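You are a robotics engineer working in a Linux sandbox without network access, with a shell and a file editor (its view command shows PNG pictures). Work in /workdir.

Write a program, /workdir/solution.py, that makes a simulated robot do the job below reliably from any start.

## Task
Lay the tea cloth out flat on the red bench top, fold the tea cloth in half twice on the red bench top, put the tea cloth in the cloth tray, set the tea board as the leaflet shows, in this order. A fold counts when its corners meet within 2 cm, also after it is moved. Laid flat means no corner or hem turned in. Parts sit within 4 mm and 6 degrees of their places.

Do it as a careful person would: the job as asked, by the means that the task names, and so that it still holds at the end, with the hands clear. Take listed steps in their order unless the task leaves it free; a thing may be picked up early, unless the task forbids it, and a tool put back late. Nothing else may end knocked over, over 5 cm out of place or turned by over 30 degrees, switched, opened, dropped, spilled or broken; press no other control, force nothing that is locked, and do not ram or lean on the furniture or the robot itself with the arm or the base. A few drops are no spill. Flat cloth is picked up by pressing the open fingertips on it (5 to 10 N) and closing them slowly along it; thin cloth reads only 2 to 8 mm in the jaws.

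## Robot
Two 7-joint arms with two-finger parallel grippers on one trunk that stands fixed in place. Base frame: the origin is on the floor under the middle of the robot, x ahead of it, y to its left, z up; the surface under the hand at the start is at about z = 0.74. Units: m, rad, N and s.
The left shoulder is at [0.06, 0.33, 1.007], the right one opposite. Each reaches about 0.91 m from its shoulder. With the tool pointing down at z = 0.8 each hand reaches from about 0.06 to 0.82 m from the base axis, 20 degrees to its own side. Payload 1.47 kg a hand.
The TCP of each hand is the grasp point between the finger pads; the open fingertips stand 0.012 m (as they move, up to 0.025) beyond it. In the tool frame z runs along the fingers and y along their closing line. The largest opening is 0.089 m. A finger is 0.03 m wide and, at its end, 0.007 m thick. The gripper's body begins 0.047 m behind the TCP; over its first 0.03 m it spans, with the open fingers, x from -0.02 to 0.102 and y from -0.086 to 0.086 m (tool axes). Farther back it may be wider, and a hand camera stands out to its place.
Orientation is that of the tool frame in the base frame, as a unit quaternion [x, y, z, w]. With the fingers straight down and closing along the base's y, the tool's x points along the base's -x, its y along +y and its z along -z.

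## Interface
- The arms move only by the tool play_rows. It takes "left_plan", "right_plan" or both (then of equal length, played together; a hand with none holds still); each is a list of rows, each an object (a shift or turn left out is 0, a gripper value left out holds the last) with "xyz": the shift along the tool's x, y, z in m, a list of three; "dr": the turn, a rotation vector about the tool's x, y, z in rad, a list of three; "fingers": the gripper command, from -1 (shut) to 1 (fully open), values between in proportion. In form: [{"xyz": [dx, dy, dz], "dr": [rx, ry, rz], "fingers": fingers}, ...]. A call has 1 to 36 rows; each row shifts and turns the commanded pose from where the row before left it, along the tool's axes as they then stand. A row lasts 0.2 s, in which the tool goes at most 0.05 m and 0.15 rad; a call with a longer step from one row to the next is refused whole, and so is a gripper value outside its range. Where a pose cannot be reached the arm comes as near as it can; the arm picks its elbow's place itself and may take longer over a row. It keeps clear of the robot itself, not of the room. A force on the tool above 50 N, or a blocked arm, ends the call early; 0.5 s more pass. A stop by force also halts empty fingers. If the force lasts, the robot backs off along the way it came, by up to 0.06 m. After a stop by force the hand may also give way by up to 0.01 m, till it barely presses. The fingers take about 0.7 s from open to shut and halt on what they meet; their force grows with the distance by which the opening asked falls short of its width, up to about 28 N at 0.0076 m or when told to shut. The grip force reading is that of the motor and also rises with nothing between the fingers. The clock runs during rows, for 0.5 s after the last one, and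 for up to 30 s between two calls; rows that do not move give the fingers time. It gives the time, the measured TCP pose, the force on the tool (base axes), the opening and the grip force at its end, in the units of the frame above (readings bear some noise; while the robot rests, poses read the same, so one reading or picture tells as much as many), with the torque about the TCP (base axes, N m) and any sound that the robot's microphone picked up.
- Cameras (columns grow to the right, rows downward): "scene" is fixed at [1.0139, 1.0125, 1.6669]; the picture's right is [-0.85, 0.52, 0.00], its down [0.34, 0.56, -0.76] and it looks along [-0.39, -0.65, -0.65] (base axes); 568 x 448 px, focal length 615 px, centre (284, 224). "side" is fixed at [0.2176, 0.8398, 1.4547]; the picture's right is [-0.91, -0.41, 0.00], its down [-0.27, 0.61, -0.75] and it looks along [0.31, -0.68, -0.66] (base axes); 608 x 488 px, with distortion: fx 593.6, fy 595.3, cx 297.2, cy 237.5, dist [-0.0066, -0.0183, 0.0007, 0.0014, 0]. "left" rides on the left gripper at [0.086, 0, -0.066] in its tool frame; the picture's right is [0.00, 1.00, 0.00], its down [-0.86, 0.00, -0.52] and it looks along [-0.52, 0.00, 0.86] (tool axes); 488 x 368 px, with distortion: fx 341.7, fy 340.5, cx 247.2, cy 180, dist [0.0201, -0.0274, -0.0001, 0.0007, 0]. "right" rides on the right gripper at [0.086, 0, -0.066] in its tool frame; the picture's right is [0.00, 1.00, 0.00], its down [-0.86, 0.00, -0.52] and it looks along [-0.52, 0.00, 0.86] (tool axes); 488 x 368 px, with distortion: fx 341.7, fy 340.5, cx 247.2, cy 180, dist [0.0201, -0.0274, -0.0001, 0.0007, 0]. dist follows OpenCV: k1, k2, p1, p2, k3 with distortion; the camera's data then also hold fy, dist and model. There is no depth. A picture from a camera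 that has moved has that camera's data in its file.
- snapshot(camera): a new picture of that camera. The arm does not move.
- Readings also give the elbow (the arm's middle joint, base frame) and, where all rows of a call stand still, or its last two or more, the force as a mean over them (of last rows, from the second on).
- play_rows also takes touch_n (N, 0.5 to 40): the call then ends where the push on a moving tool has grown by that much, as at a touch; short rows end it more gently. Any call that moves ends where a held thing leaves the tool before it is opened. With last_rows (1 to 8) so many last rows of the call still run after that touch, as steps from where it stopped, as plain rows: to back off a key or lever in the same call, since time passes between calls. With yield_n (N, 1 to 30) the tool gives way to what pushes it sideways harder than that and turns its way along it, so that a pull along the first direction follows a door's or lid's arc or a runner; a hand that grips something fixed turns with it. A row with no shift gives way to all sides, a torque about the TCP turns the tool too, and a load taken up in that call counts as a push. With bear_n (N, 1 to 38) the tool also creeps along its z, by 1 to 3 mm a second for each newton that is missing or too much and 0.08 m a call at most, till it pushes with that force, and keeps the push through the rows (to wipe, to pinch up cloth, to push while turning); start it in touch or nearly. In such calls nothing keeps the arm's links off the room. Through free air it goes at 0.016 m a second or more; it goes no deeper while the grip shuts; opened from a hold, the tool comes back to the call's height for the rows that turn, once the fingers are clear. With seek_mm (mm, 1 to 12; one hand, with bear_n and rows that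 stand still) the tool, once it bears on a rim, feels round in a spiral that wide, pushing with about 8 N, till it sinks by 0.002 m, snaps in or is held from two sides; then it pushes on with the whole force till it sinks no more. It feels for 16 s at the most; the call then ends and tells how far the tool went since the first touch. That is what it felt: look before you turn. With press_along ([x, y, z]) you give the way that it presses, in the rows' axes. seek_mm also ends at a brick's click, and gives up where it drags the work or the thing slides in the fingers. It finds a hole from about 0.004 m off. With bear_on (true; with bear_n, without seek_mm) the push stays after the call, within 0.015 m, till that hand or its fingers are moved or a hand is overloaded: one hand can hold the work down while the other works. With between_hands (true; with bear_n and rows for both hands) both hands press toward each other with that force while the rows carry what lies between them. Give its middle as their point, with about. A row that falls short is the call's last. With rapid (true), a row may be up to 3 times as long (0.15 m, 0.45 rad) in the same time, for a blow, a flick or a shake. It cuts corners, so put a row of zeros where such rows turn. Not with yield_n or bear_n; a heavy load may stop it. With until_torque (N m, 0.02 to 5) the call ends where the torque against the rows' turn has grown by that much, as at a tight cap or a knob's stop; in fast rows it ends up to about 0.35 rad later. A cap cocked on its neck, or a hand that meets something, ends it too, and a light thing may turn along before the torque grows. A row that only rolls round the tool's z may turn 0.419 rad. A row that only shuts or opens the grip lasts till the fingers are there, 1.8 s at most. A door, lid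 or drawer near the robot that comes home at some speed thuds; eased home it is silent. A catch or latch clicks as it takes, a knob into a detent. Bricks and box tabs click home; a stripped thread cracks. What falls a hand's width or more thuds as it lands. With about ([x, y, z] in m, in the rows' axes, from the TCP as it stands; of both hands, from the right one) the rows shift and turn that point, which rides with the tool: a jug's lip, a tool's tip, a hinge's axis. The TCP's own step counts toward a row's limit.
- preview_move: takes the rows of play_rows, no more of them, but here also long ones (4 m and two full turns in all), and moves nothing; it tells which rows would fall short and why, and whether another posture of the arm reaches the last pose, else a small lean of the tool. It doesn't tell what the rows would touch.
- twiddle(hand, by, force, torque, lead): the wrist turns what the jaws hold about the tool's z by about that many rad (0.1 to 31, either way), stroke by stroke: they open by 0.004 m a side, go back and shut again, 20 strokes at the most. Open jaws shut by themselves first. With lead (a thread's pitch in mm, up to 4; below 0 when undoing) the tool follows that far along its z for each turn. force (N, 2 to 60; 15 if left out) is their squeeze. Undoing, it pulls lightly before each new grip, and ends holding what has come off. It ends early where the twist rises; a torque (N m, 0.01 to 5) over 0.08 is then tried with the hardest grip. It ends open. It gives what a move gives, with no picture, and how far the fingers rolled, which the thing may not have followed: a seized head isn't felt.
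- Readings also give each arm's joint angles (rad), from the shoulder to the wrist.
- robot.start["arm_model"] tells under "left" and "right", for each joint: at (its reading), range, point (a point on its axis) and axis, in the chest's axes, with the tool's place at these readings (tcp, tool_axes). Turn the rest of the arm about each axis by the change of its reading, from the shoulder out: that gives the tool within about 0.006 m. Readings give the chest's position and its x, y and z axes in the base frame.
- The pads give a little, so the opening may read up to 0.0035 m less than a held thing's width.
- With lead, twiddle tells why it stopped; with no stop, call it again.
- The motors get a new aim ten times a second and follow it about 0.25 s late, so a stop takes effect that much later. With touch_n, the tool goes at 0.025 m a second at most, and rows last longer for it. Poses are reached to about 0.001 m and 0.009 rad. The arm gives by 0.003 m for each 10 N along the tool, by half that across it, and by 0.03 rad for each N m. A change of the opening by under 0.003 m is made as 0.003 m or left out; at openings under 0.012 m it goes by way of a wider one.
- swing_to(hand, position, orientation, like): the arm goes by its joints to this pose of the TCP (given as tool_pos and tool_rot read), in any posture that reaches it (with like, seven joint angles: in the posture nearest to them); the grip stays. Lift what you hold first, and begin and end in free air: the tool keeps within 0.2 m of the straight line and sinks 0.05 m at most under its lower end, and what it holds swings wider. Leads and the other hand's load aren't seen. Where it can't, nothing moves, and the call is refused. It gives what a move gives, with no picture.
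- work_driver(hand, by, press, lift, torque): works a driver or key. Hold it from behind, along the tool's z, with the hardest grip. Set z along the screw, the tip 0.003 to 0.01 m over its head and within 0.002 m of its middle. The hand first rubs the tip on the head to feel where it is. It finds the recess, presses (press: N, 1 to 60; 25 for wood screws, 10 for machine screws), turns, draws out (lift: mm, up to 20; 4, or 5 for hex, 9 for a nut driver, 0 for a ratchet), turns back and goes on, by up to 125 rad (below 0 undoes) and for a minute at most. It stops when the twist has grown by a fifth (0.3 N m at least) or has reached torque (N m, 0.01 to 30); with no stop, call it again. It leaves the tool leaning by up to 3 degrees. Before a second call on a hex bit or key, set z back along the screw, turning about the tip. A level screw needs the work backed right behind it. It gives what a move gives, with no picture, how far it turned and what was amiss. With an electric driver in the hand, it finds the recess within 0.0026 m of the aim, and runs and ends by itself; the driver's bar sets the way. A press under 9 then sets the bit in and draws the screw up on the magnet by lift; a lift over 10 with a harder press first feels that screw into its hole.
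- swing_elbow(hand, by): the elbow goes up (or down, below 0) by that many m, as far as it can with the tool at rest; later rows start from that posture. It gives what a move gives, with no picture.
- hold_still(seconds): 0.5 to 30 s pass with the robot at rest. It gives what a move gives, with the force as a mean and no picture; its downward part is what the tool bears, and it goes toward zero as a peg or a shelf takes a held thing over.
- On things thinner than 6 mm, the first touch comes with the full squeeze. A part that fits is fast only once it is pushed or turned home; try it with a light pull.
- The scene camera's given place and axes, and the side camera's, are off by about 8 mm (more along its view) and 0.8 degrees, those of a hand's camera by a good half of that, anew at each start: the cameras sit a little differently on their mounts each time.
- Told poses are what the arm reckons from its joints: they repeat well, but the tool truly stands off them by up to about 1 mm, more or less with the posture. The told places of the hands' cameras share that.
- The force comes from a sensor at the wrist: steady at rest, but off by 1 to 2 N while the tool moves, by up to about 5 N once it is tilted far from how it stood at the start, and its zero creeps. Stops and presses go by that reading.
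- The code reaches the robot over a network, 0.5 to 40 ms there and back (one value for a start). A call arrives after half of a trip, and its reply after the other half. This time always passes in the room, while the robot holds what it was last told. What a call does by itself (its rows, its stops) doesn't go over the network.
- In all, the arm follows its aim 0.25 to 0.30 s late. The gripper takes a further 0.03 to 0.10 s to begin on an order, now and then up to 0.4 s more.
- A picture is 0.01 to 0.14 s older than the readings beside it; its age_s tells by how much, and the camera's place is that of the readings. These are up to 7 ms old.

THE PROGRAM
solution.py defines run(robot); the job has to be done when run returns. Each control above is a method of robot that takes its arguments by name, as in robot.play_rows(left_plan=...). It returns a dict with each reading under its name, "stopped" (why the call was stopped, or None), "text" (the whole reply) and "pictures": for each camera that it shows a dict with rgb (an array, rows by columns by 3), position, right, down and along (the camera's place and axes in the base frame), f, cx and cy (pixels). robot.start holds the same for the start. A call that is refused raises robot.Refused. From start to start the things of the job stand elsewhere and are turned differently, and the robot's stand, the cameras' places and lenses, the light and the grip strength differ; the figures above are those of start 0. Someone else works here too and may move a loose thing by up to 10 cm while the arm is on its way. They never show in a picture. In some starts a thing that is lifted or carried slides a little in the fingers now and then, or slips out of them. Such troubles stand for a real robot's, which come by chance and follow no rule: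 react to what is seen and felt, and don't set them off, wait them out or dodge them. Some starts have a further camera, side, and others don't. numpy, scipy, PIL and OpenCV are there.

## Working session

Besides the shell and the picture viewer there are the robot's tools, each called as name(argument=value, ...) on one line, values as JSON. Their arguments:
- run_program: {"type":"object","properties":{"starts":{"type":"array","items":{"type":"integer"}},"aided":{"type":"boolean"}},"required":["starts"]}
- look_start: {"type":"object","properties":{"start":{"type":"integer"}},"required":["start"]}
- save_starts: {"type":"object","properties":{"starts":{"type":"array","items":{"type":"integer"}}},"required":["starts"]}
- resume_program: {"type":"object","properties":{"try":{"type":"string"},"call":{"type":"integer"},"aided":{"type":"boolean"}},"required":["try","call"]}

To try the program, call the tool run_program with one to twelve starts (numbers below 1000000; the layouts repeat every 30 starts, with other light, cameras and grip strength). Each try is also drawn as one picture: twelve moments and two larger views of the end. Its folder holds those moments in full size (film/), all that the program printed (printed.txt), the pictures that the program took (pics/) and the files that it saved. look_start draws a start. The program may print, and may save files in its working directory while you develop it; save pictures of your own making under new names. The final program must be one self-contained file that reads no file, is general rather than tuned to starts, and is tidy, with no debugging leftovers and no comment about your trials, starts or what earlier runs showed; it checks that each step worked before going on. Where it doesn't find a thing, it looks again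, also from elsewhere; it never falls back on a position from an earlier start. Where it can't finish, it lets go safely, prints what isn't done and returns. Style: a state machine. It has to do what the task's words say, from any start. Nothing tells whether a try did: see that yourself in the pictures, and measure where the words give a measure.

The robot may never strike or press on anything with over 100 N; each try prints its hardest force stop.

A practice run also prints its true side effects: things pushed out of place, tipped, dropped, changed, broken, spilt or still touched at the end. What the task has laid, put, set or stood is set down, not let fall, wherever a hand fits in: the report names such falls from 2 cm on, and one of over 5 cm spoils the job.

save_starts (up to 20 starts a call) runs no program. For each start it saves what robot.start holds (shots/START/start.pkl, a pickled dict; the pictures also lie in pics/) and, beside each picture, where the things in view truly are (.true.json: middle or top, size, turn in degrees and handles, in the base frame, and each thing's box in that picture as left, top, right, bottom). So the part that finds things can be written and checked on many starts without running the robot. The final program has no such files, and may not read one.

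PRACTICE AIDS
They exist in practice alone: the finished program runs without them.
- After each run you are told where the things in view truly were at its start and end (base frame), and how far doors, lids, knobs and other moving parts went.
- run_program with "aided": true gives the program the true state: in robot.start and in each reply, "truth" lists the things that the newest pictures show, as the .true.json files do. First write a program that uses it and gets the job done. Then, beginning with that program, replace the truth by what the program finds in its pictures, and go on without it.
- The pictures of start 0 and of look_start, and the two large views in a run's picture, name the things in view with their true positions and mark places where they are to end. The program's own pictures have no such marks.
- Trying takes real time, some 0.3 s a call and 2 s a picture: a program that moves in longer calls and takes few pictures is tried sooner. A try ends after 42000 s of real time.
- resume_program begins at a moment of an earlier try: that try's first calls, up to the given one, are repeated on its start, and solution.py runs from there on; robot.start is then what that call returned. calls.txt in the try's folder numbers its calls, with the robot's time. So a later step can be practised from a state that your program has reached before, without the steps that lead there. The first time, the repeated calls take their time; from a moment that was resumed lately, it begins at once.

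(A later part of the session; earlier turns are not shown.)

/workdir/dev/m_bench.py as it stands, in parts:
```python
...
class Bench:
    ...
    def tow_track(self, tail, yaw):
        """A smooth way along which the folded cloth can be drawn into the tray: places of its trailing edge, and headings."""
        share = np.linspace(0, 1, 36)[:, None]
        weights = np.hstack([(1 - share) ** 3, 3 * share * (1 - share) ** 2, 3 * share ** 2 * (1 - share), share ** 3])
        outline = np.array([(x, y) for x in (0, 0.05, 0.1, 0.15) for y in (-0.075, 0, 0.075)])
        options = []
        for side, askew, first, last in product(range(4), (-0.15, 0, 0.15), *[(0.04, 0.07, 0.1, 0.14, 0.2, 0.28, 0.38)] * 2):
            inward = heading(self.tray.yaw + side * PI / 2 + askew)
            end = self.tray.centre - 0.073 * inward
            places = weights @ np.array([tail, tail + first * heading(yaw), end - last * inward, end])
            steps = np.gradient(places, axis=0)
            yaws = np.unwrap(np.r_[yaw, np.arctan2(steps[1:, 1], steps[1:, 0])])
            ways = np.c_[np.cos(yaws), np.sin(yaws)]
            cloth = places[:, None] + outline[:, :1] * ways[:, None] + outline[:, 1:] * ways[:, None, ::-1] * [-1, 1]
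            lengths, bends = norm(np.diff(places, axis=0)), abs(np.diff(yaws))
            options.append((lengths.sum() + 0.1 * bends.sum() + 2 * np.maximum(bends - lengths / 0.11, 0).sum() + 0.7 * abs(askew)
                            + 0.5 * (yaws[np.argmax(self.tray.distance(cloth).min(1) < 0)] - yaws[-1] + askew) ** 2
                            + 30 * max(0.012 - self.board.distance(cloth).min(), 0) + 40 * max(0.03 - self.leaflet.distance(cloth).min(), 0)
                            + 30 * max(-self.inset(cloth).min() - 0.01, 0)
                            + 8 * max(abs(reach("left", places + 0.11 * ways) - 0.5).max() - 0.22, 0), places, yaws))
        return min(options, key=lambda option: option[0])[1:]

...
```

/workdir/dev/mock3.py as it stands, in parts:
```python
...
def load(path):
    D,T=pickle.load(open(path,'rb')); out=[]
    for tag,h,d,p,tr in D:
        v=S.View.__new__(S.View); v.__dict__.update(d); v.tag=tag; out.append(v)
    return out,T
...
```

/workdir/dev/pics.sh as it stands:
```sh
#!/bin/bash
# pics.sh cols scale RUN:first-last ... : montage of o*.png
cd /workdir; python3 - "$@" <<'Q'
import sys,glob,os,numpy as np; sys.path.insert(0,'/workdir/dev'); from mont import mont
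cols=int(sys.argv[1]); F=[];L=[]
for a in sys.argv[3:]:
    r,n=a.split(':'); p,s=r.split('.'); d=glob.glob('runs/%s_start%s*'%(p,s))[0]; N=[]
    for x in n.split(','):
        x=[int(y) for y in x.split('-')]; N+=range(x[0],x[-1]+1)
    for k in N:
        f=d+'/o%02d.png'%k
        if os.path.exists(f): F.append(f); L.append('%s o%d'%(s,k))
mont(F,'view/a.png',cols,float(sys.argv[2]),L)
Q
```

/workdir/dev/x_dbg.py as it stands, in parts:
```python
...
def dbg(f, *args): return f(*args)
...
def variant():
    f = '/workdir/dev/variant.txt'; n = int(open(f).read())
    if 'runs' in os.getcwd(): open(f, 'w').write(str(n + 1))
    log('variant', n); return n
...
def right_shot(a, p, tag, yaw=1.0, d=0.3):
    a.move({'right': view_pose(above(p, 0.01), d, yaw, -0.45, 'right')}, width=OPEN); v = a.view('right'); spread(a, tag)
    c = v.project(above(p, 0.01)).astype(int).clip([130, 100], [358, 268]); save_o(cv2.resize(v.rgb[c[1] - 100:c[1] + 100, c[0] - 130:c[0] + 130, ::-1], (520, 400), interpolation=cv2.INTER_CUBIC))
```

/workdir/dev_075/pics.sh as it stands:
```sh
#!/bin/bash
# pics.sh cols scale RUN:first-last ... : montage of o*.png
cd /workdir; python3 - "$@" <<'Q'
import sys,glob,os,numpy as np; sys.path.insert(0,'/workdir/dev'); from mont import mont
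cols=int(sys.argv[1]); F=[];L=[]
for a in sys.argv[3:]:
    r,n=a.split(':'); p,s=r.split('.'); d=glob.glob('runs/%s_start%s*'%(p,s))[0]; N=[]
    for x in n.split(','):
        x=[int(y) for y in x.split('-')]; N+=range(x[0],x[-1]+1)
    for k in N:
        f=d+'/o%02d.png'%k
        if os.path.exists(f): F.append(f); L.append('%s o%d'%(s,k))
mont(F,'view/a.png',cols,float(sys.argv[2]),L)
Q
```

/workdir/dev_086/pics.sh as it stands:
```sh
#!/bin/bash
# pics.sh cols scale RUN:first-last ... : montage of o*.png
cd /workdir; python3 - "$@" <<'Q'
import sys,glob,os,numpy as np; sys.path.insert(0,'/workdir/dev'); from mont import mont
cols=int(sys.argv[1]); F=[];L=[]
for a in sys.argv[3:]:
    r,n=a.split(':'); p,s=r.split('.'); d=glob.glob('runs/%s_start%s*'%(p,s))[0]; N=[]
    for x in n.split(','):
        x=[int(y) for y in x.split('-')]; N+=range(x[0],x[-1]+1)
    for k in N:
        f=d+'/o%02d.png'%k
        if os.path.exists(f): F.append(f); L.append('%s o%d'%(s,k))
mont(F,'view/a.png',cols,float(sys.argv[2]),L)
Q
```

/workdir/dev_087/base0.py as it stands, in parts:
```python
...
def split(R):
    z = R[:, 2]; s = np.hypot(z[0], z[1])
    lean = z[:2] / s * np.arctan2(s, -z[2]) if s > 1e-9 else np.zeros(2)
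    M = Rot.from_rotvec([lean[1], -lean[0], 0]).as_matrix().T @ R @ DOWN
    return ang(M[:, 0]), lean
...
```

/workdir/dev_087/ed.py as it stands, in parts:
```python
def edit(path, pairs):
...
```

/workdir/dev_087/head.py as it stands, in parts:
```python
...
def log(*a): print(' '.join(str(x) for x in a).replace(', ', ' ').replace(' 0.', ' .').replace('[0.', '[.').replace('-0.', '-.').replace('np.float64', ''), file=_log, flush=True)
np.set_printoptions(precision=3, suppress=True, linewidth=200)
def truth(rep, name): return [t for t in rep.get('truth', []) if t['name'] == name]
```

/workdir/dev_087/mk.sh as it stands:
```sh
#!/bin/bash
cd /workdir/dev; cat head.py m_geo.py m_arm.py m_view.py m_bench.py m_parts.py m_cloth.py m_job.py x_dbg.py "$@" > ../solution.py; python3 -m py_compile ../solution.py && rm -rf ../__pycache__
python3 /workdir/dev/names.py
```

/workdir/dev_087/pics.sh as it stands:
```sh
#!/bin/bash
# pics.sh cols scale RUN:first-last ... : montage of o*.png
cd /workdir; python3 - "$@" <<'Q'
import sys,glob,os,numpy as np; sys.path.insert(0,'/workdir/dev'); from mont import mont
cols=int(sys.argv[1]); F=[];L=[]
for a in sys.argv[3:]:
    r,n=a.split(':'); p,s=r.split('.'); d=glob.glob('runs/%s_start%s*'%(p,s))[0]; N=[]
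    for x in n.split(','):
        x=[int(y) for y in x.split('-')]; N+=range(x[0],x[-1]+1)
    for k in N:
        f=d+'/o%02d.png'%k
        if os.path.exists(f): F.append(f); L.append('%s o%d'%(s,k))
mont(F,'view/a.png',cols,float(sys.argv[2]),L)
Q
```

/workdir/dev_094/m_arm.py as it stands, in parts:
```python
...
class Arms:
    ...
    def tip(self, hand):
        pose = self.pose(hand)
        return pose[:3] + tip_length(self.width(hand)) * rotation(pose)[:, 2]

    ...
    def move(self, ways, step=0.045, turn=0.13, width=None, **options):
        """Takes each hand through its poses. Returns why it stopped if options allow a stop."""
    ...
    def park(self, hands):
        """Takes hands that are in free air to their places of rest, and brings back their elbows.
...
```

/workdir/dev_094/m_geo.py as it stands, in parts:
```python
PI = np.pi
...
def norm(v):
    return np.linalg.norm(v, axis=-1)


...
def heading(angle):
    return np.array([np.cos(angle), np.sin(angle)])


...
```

View /workdir/view/a.png

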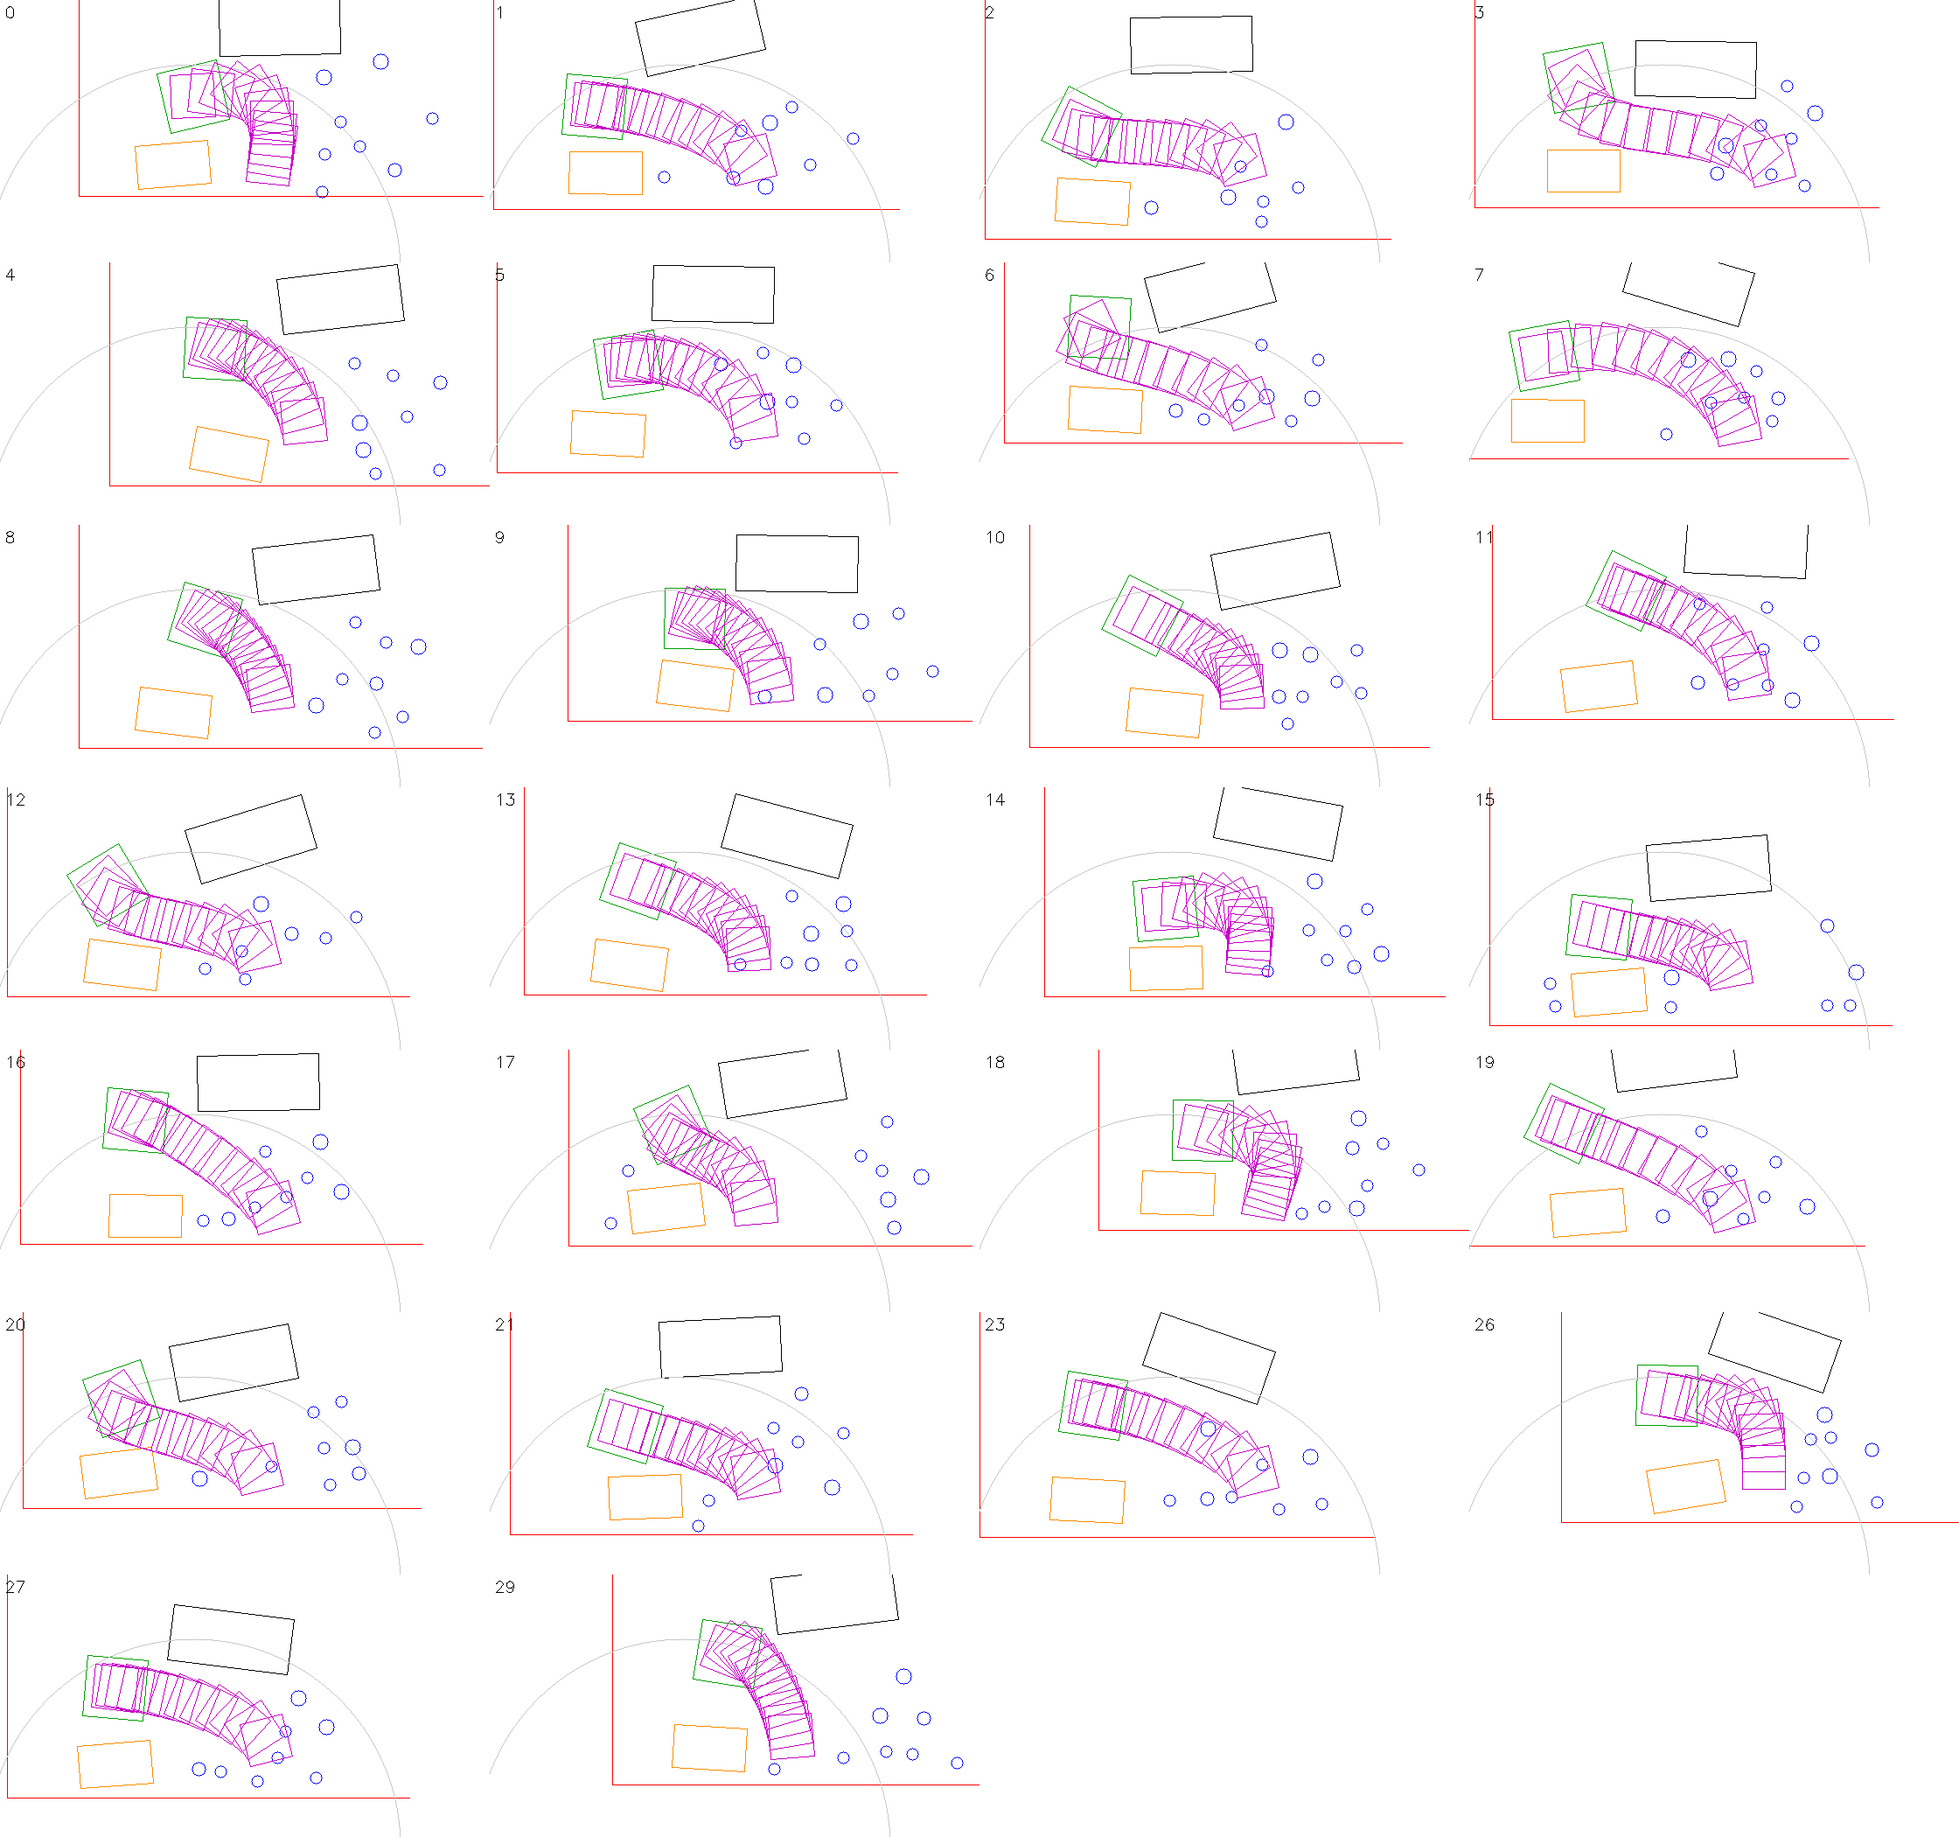

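resume_program(try="087_start287", call=280, aided=true)

```text
start 287: the program ran to its end; ended at 606 s after 45 calls; force stops 0; side effects: none; picture: runs/096_start287/film.png
truly, at the start (base frame, m): tea cloth middle [0.639, -0.038, 0.757], its own corners [[0.628, 0.06, 0.744], [0.582, -0.018, 0.741], [0.562, -0.111, 0.741], [0.726, -0.059, 0.742]], 25% lying open; red bench top top [0.725, 0.03, 0.74], turned -90.0 degrees; tray top [0.741, 0.363, 0.745], turned -68.0 degrees; tea board middle [0.452, 0.388, 0.751], turned -84.0 degrees; brewing pot middle [0.426, -0.268, 0.771], turned -46.0 degrees; leaf caddy middle [0.632, -0.284, 0.772], turned -25.0 degrees; tasting cup middle [0.408, 0.042, 0.759], turned -174.0 degrees; tasting cup middle [0.751, -0.375, 0.759], turned 174.0 degrees; tasting cup middle [0.415, -0.125, 0.759], turned 65.0 degrees; tasting cup middle [0.552, -0.166, 0.759], turned 52.0 degrees; tea strainer middle [0.56, -0.495, 0.762], turned -150.0 degrees; pot lid middle [0.383, -0.402, 0.755], turned -79.0 degrees
truly, at the end (base frame, m): tea cloth middle [0.718, 0.354, 0.752], its own corners [[0.63, 0.371, 0.76], [0.624, 0.382, 0.761], [0.626, 0.38, 0.762], [0.627, 0.364, 0.767]], 27% lying open; red bench top top [0.725, 0.03, 0.74], turned -90.0 degrees; tray top [0.741, 0.363, 0.745], turned -68.0 degrees; tea board middle [0.452, 0.388, 0.751], turned -84.0 degrees; brewing pot middle [0.478, -0.38, 0.771], turned -62.0 degrees; leaf caddy middle [0.632, -0.284, 0.772], turned -25.0 degrees; tasting cup middle [0.58, 0.52, 0.759], turned -115.0 degrees; tasting cup middle [0.751, -0.375, 0.759], turned 174.0 degrees; tasting cup middle [0.4, 0.58, 0.759], turned 152.0 degrees; tasting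 cup middle [0.579, -0.36, 0.759], turned 8.0 degrees; tea strainer middle [0.56, -0.495, 0.762], turned -150.0 degrees; pot lid middle [0.383, -0.402, 0.755], turned -79.0 degrees
```

resume_program(try="087_start287", call=280, aided=true)

```text
start 287: the program ran to its end; ended at 606 s after 45 calls; force stops 0; side effects: none; picture: runs/097_start287/film.png
truly, at the start (base frame, m): tea cloth middle [0.639, -0.038, 0.757], its own corners [[0.628, 0.06, 0.744], [0.582, -0.018, 0.741], [0.562, -0.111, 0.741], [0.726, -0.059, 0.742]], 25% lying open; red bench top top [0.725, 0.03, 0.74], turned -90.0 degrees; tray top [0.741, 0.363, 0.745], turned -68.0 degrees; tea board middle [0.452, 0.388, 0.751], turned -84.0 degrees; brewing pot middle [0.426, -0.268, 0.771], turned -46.0 degrees; leaf caddy middle [0.632, -0.284, 0.772], turned -25.0 degrees; tasting cup middle [0.408, 0.042, 0.759], turned -174.0 degrees; tasting cup middle [0.751, -0.375, 0.759], turned 174.0 degrees; tasting cup middle [0.415, -0.125, 0.759], turned 65.0 degrees; tasting cup middle [0.552, -0.166, 0.759], turned 52.0 degrees; tea strainer middle [0.56, -0.495, 0.762], turned -150.0 degrees; pot lid middle [0.383, -0.402, 0.755], turned -79.0 degrees
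truly, at the end (base frame, m): tea cloth middle [0.721, 0.354, 0.751], its own corners [[0.632, 0.371, 0.758], [0.626, 0.382, 0.758], [0.627, 0.378, 0.761], [0.63, 0.367, 0.762]], 26% lying open; red bench top top [0.725, 0.03, 0.74], turned -90.0 degrees; tray top [0.741, 0.363, 0.745], turned -68.0 degrees; tea board middle [0.452, 0.388, 0.751], turned -84.0 degrees; brewing pot middle [0.478, -0.38, 0.771], turned -62.0 degrees; leaf caddy middle [0.632, -0.284, 0.772], turned -25.0 degrees; tasting cup middle [0.58, 0.52, 0.759], turned -115.0 degrees; tasting cup middle [0.751, -0.375, 0.759], turned 174.0 degrees; tasting cup middle [0.4, 0.58, 0.759], turned 152.0 degrees; tasting cup middle [0.579, -0.36, 0.759], turned 8.0 degrees; tea strainer middle [0.56, -0.495, 0.762], turned -150.0 degrees; pot lid middle [0.383, -0.402, 0.755], turned -79.0 degrees
```

```bash
cd /workdir; grep -h "max2d\|sides\|edge" runs/09[67]_start287/log.txt | cut -c1-220; dev/pics.sh 7 0.55 096.287:2-8 097.287:2-8
```

```text
  o1 sides [146 151 147 148] area .257 cuts [9 3 3 4] dent 2 true (0.27 array([ 4 11 10  7]) array([ 5 10]))
      max2d 11 max3d 11 [[-1 -4 3] [0 7 2] [-2 -2 7] [2 -3 1]] top .764
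   edge | l [.453 .081 .754] w0.0075 
to go .26 max2d 11 max3d 11 [[2 -4 3] [-4 6 2] [-1 -3 7] [4 1 1]] top .782
to go .19 max2d 11 max3d 11 [[3 -3 3] [-4 5 2] [-1 -2 6] [4 1 1]] top .79
to go .14 max2d 11 max3d 11 [[3 -3 3] [-5 4 2] [-2 0 6] [3 0 1]] top .791
to go .08 max2d 15 max3d 15 [[4 -1 3] [-4 6 1] [-2 4 4] [2 -8 2]] top .79
to go .03 max2d 20 max3d 21 [[3 -2 15] [-2 8 14] [-1 5 23] [-1 -12 11]] top .786
to go .00 max2d 19 max3d 20 [[4 -3 20] [-2 8 20] [0 6 22] [0 -11 27]] top .774
  o8 sides [152 160 150 145] area .267 cuts [13 -2  2  1] dent 2 true (0.27 array([10 13  3 17]) array([10 19]))
      max2d 18 max3d 19 [[3 -3 20] [-3 8 21] [-1 6 22] [0 -10 27]] top .767
  o1 sides [146 151 147 148] area .257 cuts [8 3 2 3] dent 2 true (0.27 array([ 4 11 10  7]) array([ 5 10]))
      max2d 11 max3d 11 [[-1 -4 3] [0 7 2] [-2 -2 7] [2 -3 1]] top .764
   edge | l [.454 .081 .755] w0.0068 
to go .26 max2d 12 max3d 12 [[2 -4 3] [-4 7 2] [-2 -4 7] [4 1 1]] top .779
to go .19 max2d 11 max3d 11 [[2 -4 3] [-5 6 2] [-3 -3 7] [4 1 1]] top .809
to go .14 max2d 11 max3d 11 [[3 -3 3] [-5 5 2] [-3 -3 7] [4 0 1]] top .808
to go .08 max2d 13 max3d 13 [[4 -2 3] [-4 7 2] [-2 1 5] [2 -6 1]] top .803
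to go .03 max2d 16 max3d 16 [[3 -3 22] [-3 8 21] [-1 4 28] [0 -8 21]] top .786
to go .00 max2d 16 max3d 17 [[3 -3 18] [-3 8 18] [-2 4 21] [0 -8 22]] top .775
  o8 sides [147 159 149 146] area .263 cuts [ 7 -1  4  2] dent 3 true (0.26 array([ 6 13  5 11]) array([ 9 16]))
      max2d 16 max3d 16 [[3 -4 18] [-3 8 18] [-2 4 21] [1 -8 22]] top .768
```

View /workdir/view/a.png

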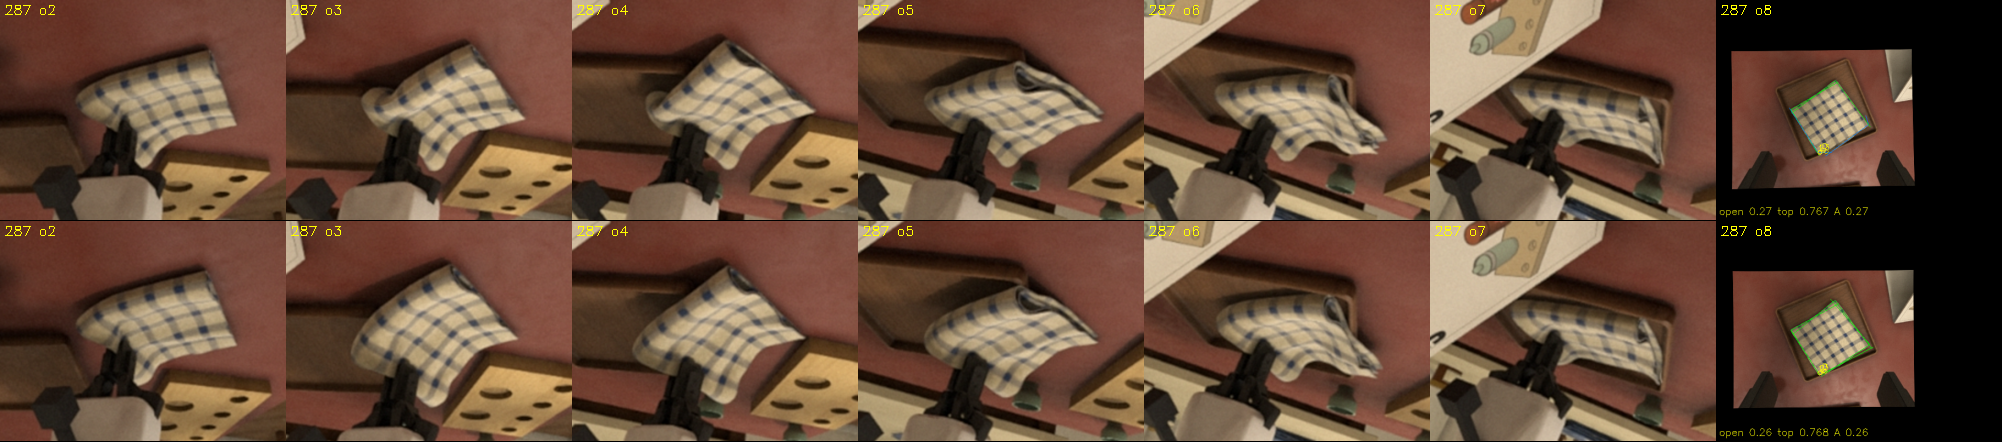

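```bash
cd /workdir; cat > dev/layers.py <<'Q'
"""corner offsets by layer (L1 bottom .. L4 top), in the stack's frame: x toward lips, y away from the spine"""
import sys,glob,pickle,re,numpy as np
np.set_printoptions(linewidth=200,suppress=True)
rows={'bench':[],'tray':[]}
for pre in sys.argv[1:]:
  for d in sorted(glob.glob('/workdir/runs/%s_start*'%pre)):
    state=None; order=None; flat=None; info=''
    for l in open(d+'/log.txt'):
        if l.startswith('>'):
            state=l.split()[1]
            if state=='fold' and flat is not None:
                c=flat[0]['own_corners']; c=np.array(c)[:,:2]; c=c-c.mean(0); order=[np.argmax(c@v) for v in([1,1],[-1,1],[-1,-1],[1,-1])]; info='open %.2f z%d'%(flat[0]['lies_open'],1000*(np.array(flat[0]['own_corners'])[:,2].max()-.74))
        if l.startswith('loose'): info+=' off'+re.sub(r'\.\d*','',' '.join(l.split('off')[1].split()))
        if l.startswith('chord'): info+=' '+l.strip().replace('chord','c').replace('depth','d').replace('length','L')
        m=re.match(r'\s+o(\d+) sides',l)
        if m:
            try: t=pickle.load(open(d+'/sight%02d.pkl'%int(m[1]),'rb'))[2]
            except Exception: continue
            if not t: continue
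            if state=='judge': flat=t
            C=np.array(t[0]['own_corners'])
            if order and state in('fold','judge_tray') and np.linalg.norm(C-C[0],axis=1).max()<.08:
                C=C[order]; m=C.mean(0); u=m[:2]-t[0]['centre'][:2]; a=np.arctan2(u[1],u[0])-3*np.pi/4
                R=np.array([[np.cos(a),-np.sin(a)],[np.sin(a),np.cos(a)]]); X=np.c_[(C-m)[:,:2]@R,C[:,2]-C[:,2].min()]*1000
                k='bench' if state=='fold' else 'tray'; rows[k].append(X)
                print(d[-12:].replace('_start','.'),k[0],'%2d'%np.linalg.norm(X[:,None]-X,axis=2).max(),*['%s%s'%(n,' '.join('%3d'%round(v) for v in X[:,i])) for i,n in enumerate(('x','  y','  z'))],info[-70:] if k=='bench' else '')
for k,v in rows.items():
    if v: print(k,len(v),'median',np.round(np.median(v,0).T).tolist())
Q
python3 dev/layers.py 079 080 081 082 083 087 088 2>&1 | cut -c1-190
```

```text
Traceback (most recent call last):
  File "/workdir/dev/layers.py", line 13, in <module>
    if l.startswith('loose'): info+=' off'+re.sub(r'\.\d*','',' '.join(l.split('off')[1].split()))
                                                                       ~~~~~~~~~~~~~~^^^
IndexError: list index out of range
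```

```bash
cd /workdir; sed -i "s/if l.startswith('loose'):/if l.startswith('loose') and 'off' in l:/" dev/layers.py; python3 dev/layers.py 076 077 078 079 080 081 082 083 087 088 2>&1 | cut -c1-190
```

```text
076.217 b 12 x  0  -1   1  -1   y -5  -4   7   3   z  0   2   0   2 n 0.99 z6 c .06696574196553026 d .0322106937621485 L .2940037097736877
076.217 t 13 x  2  -1  -2   1   y -6  -6   4   7   z  1   3   0   1 
076.220 b 22 x  5   4  -4  -4   y  5   4  -2  -7   z  0   3  14  16 en 0.99 z3 c .058583224324331 d .02217297819856502 L .2868375577303946
076.220 t 20 x  1   2   1  -4   y  4   4   1  -8   z  0   3  17  16 
076.223 b 20 x  3  -1   0  -2   y  6   4   4 -13   z  0   5   6   3 98 z11 c .06909447683256548 d .013513658225174294 L .27671114694008875
076.223 b 14 x -1  -2   2   1   y  4   2   2  -8   z  0   1   5   9 0.98 z8 c .07293908112717802 d .015905754231756816 L .2774266527508239
076.224 b 11 x  4  -1  -3  -1   y -1   2   3  -5   z  0   0   8   8  0.99 z2 c .06558550096248905 d .03509401832164083 L .2992513694278729
076.224 t 12 x  6   0  -4  -2   y  0   3   2  -5   z  0   0   8   8 
083.241 b 22 x  2   2   0  -3   y  5   1   2  -9   z  0   4  15  17 open 0.96 z12 c .064 d .013 L .277
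083.241 t 17 x -4   1   1   2   y -2   5   2  -5   z  0   4  14  16 
083.250 b  6 x  2   0  -2  -1   y -2  -1   1   2   z  0   1   3   5 open 0.99 z2 c .070 d .014 L .277
083.250 t 23 x -1   2  -2   1   y-14  -3   9   8   z  0   0   0   2 
083.251 b 39 x -2  -6  19 -11   y 12  10 -20  -3   z  0   5   3   3 open 0.97 z9 c .068 d .033 L .293
083.251 t 42 x 20  -9  -4  -6   y-20  12   4   4   z  0   0   2  16 
083.255 b 18 x  2   1   0  -3   y -4  -3   8  -2   z  0   2  13  18 open 1.00 z6 c .064 d .020 L .284
083.255 t 23 x -3  -1   4  -1   y -6  -2  12  -3   z  0   2  14  18 
083.261 b 14 x  3  -1   0  -2   y -2  -5   9  -2   z  0   3   7  10 open 0.98 z5 c .069 d .030 L .293
083.261 t 18 x -1   0  -2   3   y-10  -3   7   6   z  0   3   7   6 
087.273 b 12 x  1   3  -1  -4   y  3   0   5  -7   z  0   2   3   7 open 0.97 z19 c .061 d .019 L .283
087.276 b  9 x  0  -2   1   0   y -1  -2   6  -3   z  0   3   3   6 open 0.99 z6 c .075 d .027 L .288
087.276 t 11 x -4   1  -2   5   y -4   6   1  -3   z  0   2   3   5 
087.278 b 10 x -2  -1   2   0   y -1  -2   6  -4   z  0   2   6   9 open 1.00 z5 c .070 d .024 L .286
087.283 b 19 x -1  -3   4   0   y -6  -7  10   3   z  0   2   0   9 open 1.00 z4 c .068 d .020 L .282
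087.283 t 23 x -3   1   0   2   y-13  -4   8   9   z  0   0   0   8 
087.284 b 15 x  2  -1   1  -2   y  0   0   8  -7   z  0   7  10  12 open 0.97 z13 c .068 d .025 L .283
087.284 t 34 x -1   1   1  -2   y  2   7  12 -21   z  0   7  10  22 
087.287 b 11 x  2  -1   1  -2   y -3  -3   7  -1   z  0   2   1   6 open 0.98 z5 c .072 d .021 L .282
087.287 t 40 x-14   5   5   4   y-23   6  10   7   z 15   0   1   3 
087.288 b 31 x 17   2  -9 -10   y-12   8   5  -1   z  0   1   3   9 open 0.97 z5 c .060 d .026 L .291
087.288 t 22 x -2   9  -1  -6   y-11   9   4  -2   z  0   1   1   6 
087.290 b  8 x  0   0   1  -1   y -1   0   5  -3   z  0   2   3   6 open 0.99 z6 c .069 d .024 L .288
087.290 t 12 x -4  -1  -3   7   y -2   6  -4   1   z  0   0   3   5 
088.255 b 22 x  2   0   1  -2   y -6  -5  11  -1   z  0   2  14  18 open 1.00 z6 c .066 d .013 L .274
088.255 t 29 x -3  -1   4   0   y-11  -5  15   1   z  0   3  13  18 
bench 19 median [[2.0, -1.0, 1.0, -2.0], [-1.0, -0.0, 5.0, -3.0], [0.0, 2.0, 5.0, 9.0]]
tray 15 median [[-2.0, 1.0, -1.0, 1.0], [-6.0, 4.0, 4.0, 1.0], [0.0, 2.0, 3.0, 8.0]]
```

```bash
cd /workdir/dev; cat > /tmp/e.py <<'Q'
from ed import edit
edit('m_bench.py',[("product(range(4), (-0.15, 0, 0.15),","product(dbg(tow_sides, self), (-0.12, 0, 0.12),"),
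("end = self.tray.centre - 0.073 * inward","end = self.tray.centre - (0.07 - 0.05 * abs(askew)) * inward"),("0.7 * abs(askew)","1.5 * abs(askew)")])
Q
PYTHONPATH=. python3 /tmp/e.py
cat >> x_dbg.py <<'Q'
def tow_sides(b): return range(4)
Q
cat > e34.py <<'Q'
STOP_AT, RESUME, CAP, CORNER_SHOTS, RESUMED_STOP = (), {}, 1150, False, ('survey', 'take_up', 'judge')
V = variant()
def tow_sides(b): return [max(range(4), key=lambda k: heading(b.tray.yaw + k * PI / 2)[1])] if V in (0,) else range(4)
def stow_profile(to_go, h, l):
    top = (0.05, 0.07, 0.06)[V % 3]
    return np.interp(to_go, [0, 0.03, 0.08, 0.2, 0.28], [0.016, (0.026, 0.04, 0.055)[V % 3], top, top, 0.02]), l
def stow_moves(self, poses, to_go):
    a = self.arms; i = 1
    for mark in (0.2, 0.14, 0.09, 0.05, 0):
        j = np.argmax(to_go <= mark + 1e-6)
        if j < i: continue
        a.move({'left': poses[i:j + 1]}, step=0.02); i = j + 1
        right_shot(a, a.tip('left')[:2] - [0.02, 0.02], 'to go %.2f lean %.2f' % (to_go[j], norm(poses[j][4:])), 1.9, 0.42)
    a.park(['right'])
Q
./mk.sh e34.py; echo 0 > variant.txt
```

```text
(no output)
```

resume_program(try="087_start287", call=280, aided=true)

```text
start 287: the program ran to its end; ended at 604 s after 41 calls; force stops 0; side effects: none; picture: runs/098_start287/film.png
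truly, at the start (base frame, m): tea cloth middle [0.639, -0.038, 0.757], its own corners [[0.628, 0.06, 0.744], [0.582, -0.018, 0.741], [0.562, -0.111, 0.741], [0.726, -0.059, 0.742]], 25% lying open; red bench top top [0.725, 0.03, 0.74], turned -90.0 degrees; tray top [0.741, 0.363, 0.745], turned -68.0 degrees; tea board middle [0.452, 0.388, 0.751], turned -84.0 degrees; brewing pot middle [0.426, -0.268, 0.771], turned -46.0 degrees; leaf caddy middle [0.632, -0.284, 0.772], turned -25.0 degrees; tasting cup middle [0.408, 0.042, 0.759], turned -174.0 degrees; tasting cup middle [0.751, -0.375, 0.759], turned 174.0 degrees; tasting cup middle [0.415, -0.125, 0.759], turned 65.0 degrees; tasting cup middle [0.552, -0.166, 0.759], turned 52.0 degrees; tea strainer middle [0.56, -0.495, 0.762], turned -150.0 degrees; pot lid middle [0.383, -0.402, 0.755], turned -79.0 degrees
truly, at the end (base frame, m): tea cloth middle [0.763, 0.393, 0.752], its own corners [[0.704, 0.325, 0.748], [0.691, 0.324, 0.746], [0.692, 0.32, 0.748], [0.709, 0.318, 0.747]], 25% lying open; red bench top top [0.725, 0.03, 0.74], turned -90.0 degrees; tray top [0.752, 0.371, 0.745], turned -64.0 degrees; tea board middle [0.452, 0.388, 0.751], turned -84.0 degrees; brewing pot middle [0.478, -0.38, 0.771], turned -62.0 degrees; leaf caddy middle [0.632, -0.284, 0.772], turned -25.0 degrees; tasting cup middle [0.58, 0.52, 0.759], turned -115.0 degrees; tasting cup middle [0.751, -0.375, 0.759], turned 174.0 degrees; tasting cup middle [0.4, 0.58, 0.759], turned 152.0 degrees; tasting cup middle [0.579, -0.36, 0.759], turned 8.0 degrees; tea strainer middle [0.56, -0.495, 0.762], turned -150.0 degrees; pot lid middle [0.383, -0.402, 0.755], turned -79.0 degrees
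```

resume_program(try="087_start287", call=280, aided=true)

```text
start 287: the program ran to its end; ended at 603 s after 41 calls; force stops 0; side effects: none; picture: runs/099_start287/film.png
truly, at the start (base frame, m): tea cloth middle [0.639, -0.038, 0.757], its own corners [[0.628, 0.06, 0.744], [0.582, -0.018, 0.741], [0.562, -0.111, 0.741], [0.726, -0.059, 0.742]], 25% lying open; red bench top top [0.725, 0.03, 0.74], turned -90.0 degrees; tray top [0.741, 0.363, 0.745], turned -68.0 degrees; tea board middle [0.452, 0.388, 0.751], turned -84.0 degrees; brewing pot middle [0.426, -0.268, 0.771], turned -46.0 degrees; leaf caddy middle [0.632, -0.284, 0.772], turned -25.0 degrees; tasting cup middle [0.408, 0.042, 0.759], turned -174.0 degrees; tasting cup middle [0.751, -0.375, 0.759], turned 174.0 degrees; tasting cup middle [0.415, -0.125, 0.759], turned 65.0 degrees; tasting cup middle [0.552, -0.166, 0.759], turned 52.0 degrees; tea strainer middle [0.56, -0.495, 0.762], turned -150.0 degrees; pot lid middle [0.383, -0.402, 0.755], turned -79.0 degrees
truly, at the end (base frame, m): tea cloth middle [0.728, 0.359, 0.751], its own corners [[0.636, 0.377, 0.748], [0.631, 0.388, 0.746], [0.634, 0.385, 0.752], [0.631, 0.371, 0.747]], 26% lying open; red bench top top [0.725, 0.03, 0.74], turned -90.0 degrees; tray top [0.741, 0.363, 0.745], turned -68.0 degrees; tea board middle [0.452, 0.388, 0.751], turned -84.0 degrees; brewing pot middle [0.478, -0.38, 0.771], turned -62.0 degrees; leaf caddy middle [0.632, -0.284, 0.772], turned -25.0 degrees; tasting cup middle [0.58, 0.52, 0.759], turned -115.0 degrees; tasting cup middle [0.751, -0.375, 0.759], turned 174.0 degrees; tasting cup middle [0.4, 0.58, 0.759], turned 152.0 degrees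; tasting cup middle [0.579, -0.36, 0.759], turned 8.0 degrees; tea strainer middle [0.56, -0.495, 0.762], turned -150.0 degrees; pot lid middle [0.383, -0.402, 0.755], turned -79.0 degrees
```

```bash
cd /workdir; grep -h "max2d\|sides\|edge\|TROUBLE\|variant" runs/09[89]_start287/log.txt | cut -c1-220; dev/pics.sh 6 0.6 098.287:2-7 099.287:2-7
```

```text
variant 0
  o1 sides [146 151 147 148] area .257 cuts [8 3 2 3] dent 1 true (0.27 array([ 4 11 10  7]) array([ 5 10]))
      max2d 11 max3d 11 [[-1 -4 3] [0 7 2] [-2 -2 7] [2 -3 1]] top .764
   edge | l [.453 .082 .755] w0.0068 
to go .19 lean .07 max2d 19 max3d 19 [[2 -3 6] [-1 8 6] [0 7 9] [-3 -11 3]] top .812
to go .13 lean .13 max2d 25 max3d 25 [[4 -4 8] [-1 8 6] [0 11 7] [-2 -14 7]] top .813
to go .08 lean .20 max2d 24 max3d 24 [[5 -3 8] [-3 8 6] [-3 10 7] [1 -14 7]] top .815
to go .02 lean .10 max2d 23 max3d 23 [[6 0 8] [-7 4 6] [-8 6 7] [9 -10 8]] top .785
to go .00 lean .10 max2d 22 max3d 22 [[5 2 8] [-8 2 6] [-9 4 7] [10 -7 7]] top .778
  o7 sides [145 136 155 150] area .249 cuts [7 6 2 5] dent 4 true (0.25 array([ 9 13  5 17]) array([13 19]))
      max2d 19 max3d 19 [[5 3 8] [-8 2 6] [-7 -2 8] [10 -4 7]] top .772
variant 1
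  o1 sides [146 151 147 148] area .257 cuts [8 3 2 3] dent 2 true (0.27 array([ 4 11 10  7]) array([ 5 10]))
      max2d 11 max3d 11 [[-1 -4 3] [0 7 2] [-2 -2 7] [2 -3 1]] top .764
   edge | l [.454 .082 .753] w0.0071 
to go .20 lean .10 max2d 11 max3d 11 [[2 -4 3] [-4 5 2] [-2 -1 7] [4 0 1]] top .827
to go .14 lean .10 max2d 11 max3d 11 [[3 -4 3] [-4 5 2] [-2 -1 6] [4 -1 1]] top .827
to go .09 lean .10 max2d 14 max3d 14 [[3 -3 2] [-4 7 1] [-1 3 4] [2 -7 1]] top .827
to go .05 lean .10 max2d 16 max3d 16 [[4 -3 33] [-3 6 34] [0 4 36] [1 -9 35]] top .807
to go .00 lean .05 max2d 16 max3d 16 [[3 -4 8] [-1 8 6] [1 5 12] [-2 -9 7]] top .775
  o7 sides [149 157 148 148] area .263 cuts [11  2  4  2] dent 3 true (0.26 array([ 8 12  7 15]) array([ 9 17]))
      max2d 17 max3d 17 [[3 -3 8] [-2 8 6] [1 5 12] [-2 -9 7]] top .766
```

View /workdir/view/a.png

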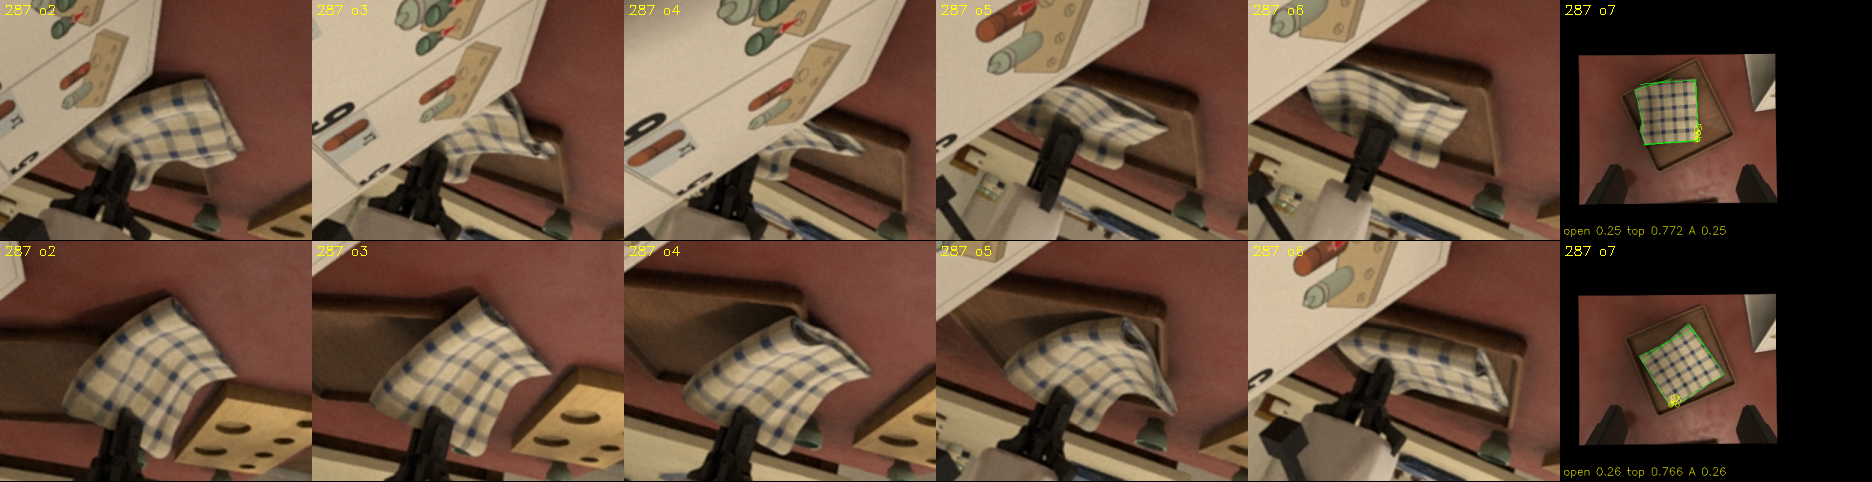

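```bash
cd /workdir; ls runs/08[38]_start2{55,41}/ runs/076_start220 | grep -i "corner\|^o\|:" | tr '\n' ' '; grep -A22 "> fold" runs/088_start255/log.txt | cut -c1-200; grep -A16 "> fold" runs/083_start241/log.txt | cut -c1-200
```

```text
runs/076_start220: corner_bench12.pkl corner_tray14.pkl o01.png o02.png o03.png o04.png o05.png o06.png o07.png o08.png o09.png o10.png o11.png o12.png o13.png o14.png runs/083_start241/: o01.png o02.png o03.png o04.png o05.png o06.png o07.png o08.png o09.png o10.png o11.png o12.png o13.png o14.png o15.png o16.png o17.png o18.png o19.png o20.png o21.png o22.png o23.png runs/083_start255/: o01.png o02.png o03.png o04.png o05.png o06.png o07.png o08.png o09.png o10.png o11.png o12.png o13.png o14.png runs/088_start255/: o01.png o02.png o03.png o04.png o05.png o06.png o07.png > fold call 344 t 672.3 wall 821
   held | l [.397 .164 .749] w0.0024 | r [ .382 -.11   .748] w0.0024 
  o2 sides [148 301 151 293] area .515 cuts [3 5 8 3] dent 13 true (0.51 array([296   2 295   2]) array([296 295]))
loose [[ .284 -.119]
 [ .281  .18 ]] off [[-1.508 -6.715]
 [-5.    -2.06 ]]
   ridge | l [ .393 -.032  .764] w0.0024 
raised max2d 297 max3d 297 [[-12 148 1] [-14 147 2] [11 -148 2] [14 -148 1]] top .827
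   side | r [ .369 -.091  .762] w0.0028 
  o4 sides [149 268 146 294] area .473 cuts [ 3 20  9  3] dent 19 true (0.47 array([269   2 268   9]) array([269 268]))
loose [[ .298 -.108]
 [ .287  .166]] off [[ 13.08   11.419]
 [  6.409 -14.021]]
chord .066 depth .013 length .274
held max2d 14 max3d 33 [[1 -1 1] [-1 0 3] [3 7 30] [-2 -6 33]] top .79
  o5 sides [149 154 148 151] area .264 cuts [3 2 2 6] dent 2 true (0.27 array([19  3 20 13]) array([22 17]))
      max2d 17 max3d 22 [[2 -6 1] [0 -5 3] [0 11 15] [-2 -1 19]] top .762
> stow call 387 t 754.1 wall 1121
  o6 sides [149 154 148 151] area .265 cuts [3 4 1 6] dent 2 true (0.27 array([19  3 20 13]) array([22 17]))
      max2d 17 max3d 22 [[2 -6 1] [0 -5 3] [0 11 15] [-2 -1 19]] top .762
   shut | l [.395 .115 .742] w0.0076 
   edge | l [.392 .116 .765] w0.0076 
stow yaw -1.51 turn -.15 lean [-.1    .009] trail [-.996  .087]
> fold call 476 t 967.9 wall 3073
   held | l [.502 .141 .746] w0.0025 | r [ .491 -.126  .747] w0.0025 
  o18 sides [148 302 148 287] area .506 cuts [7 7 4 2] dent 7 true (0.49 array([294   2 288  11]) array([290 292]))
loose [[ .342 -.15 ]
 [ .338  .151]] off [[ .626 -2.348]
 [-3.213  3.211]]
   ridge | l [ .451 -.064  .765] w0.0025 
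raised max2d 295 max3d 295 [[12 -146 1] [10 -145 2] [-13 143 10] [-10 148 1]] top .828
   side | r [ .426 -.122  .762] w0.0025 
  o20 sides [145 270 151 294] area .476 cuts [ 5 50 15  0] dent 19 true (0.46 array([275   5 266  12]) array([270 271]))
loose [[ .357 -.139]
 [ .341  .138]] off [[ 15.222  10.613]
 [  3.707 -13.157]]
chord .064 depth .013 length .277
straighten left [ .18  -.176 -.714]
  o21 sides [154 153 144 148] area .260 cuts [8 4 0 6] dent 1 true (0.27 array([22 11 11  6]) array([17 15]))
      max2d 15 max3d 22 [[-3 -9 18] [-1 2 16] [2 1 5] [2 5 1]] top .758
```

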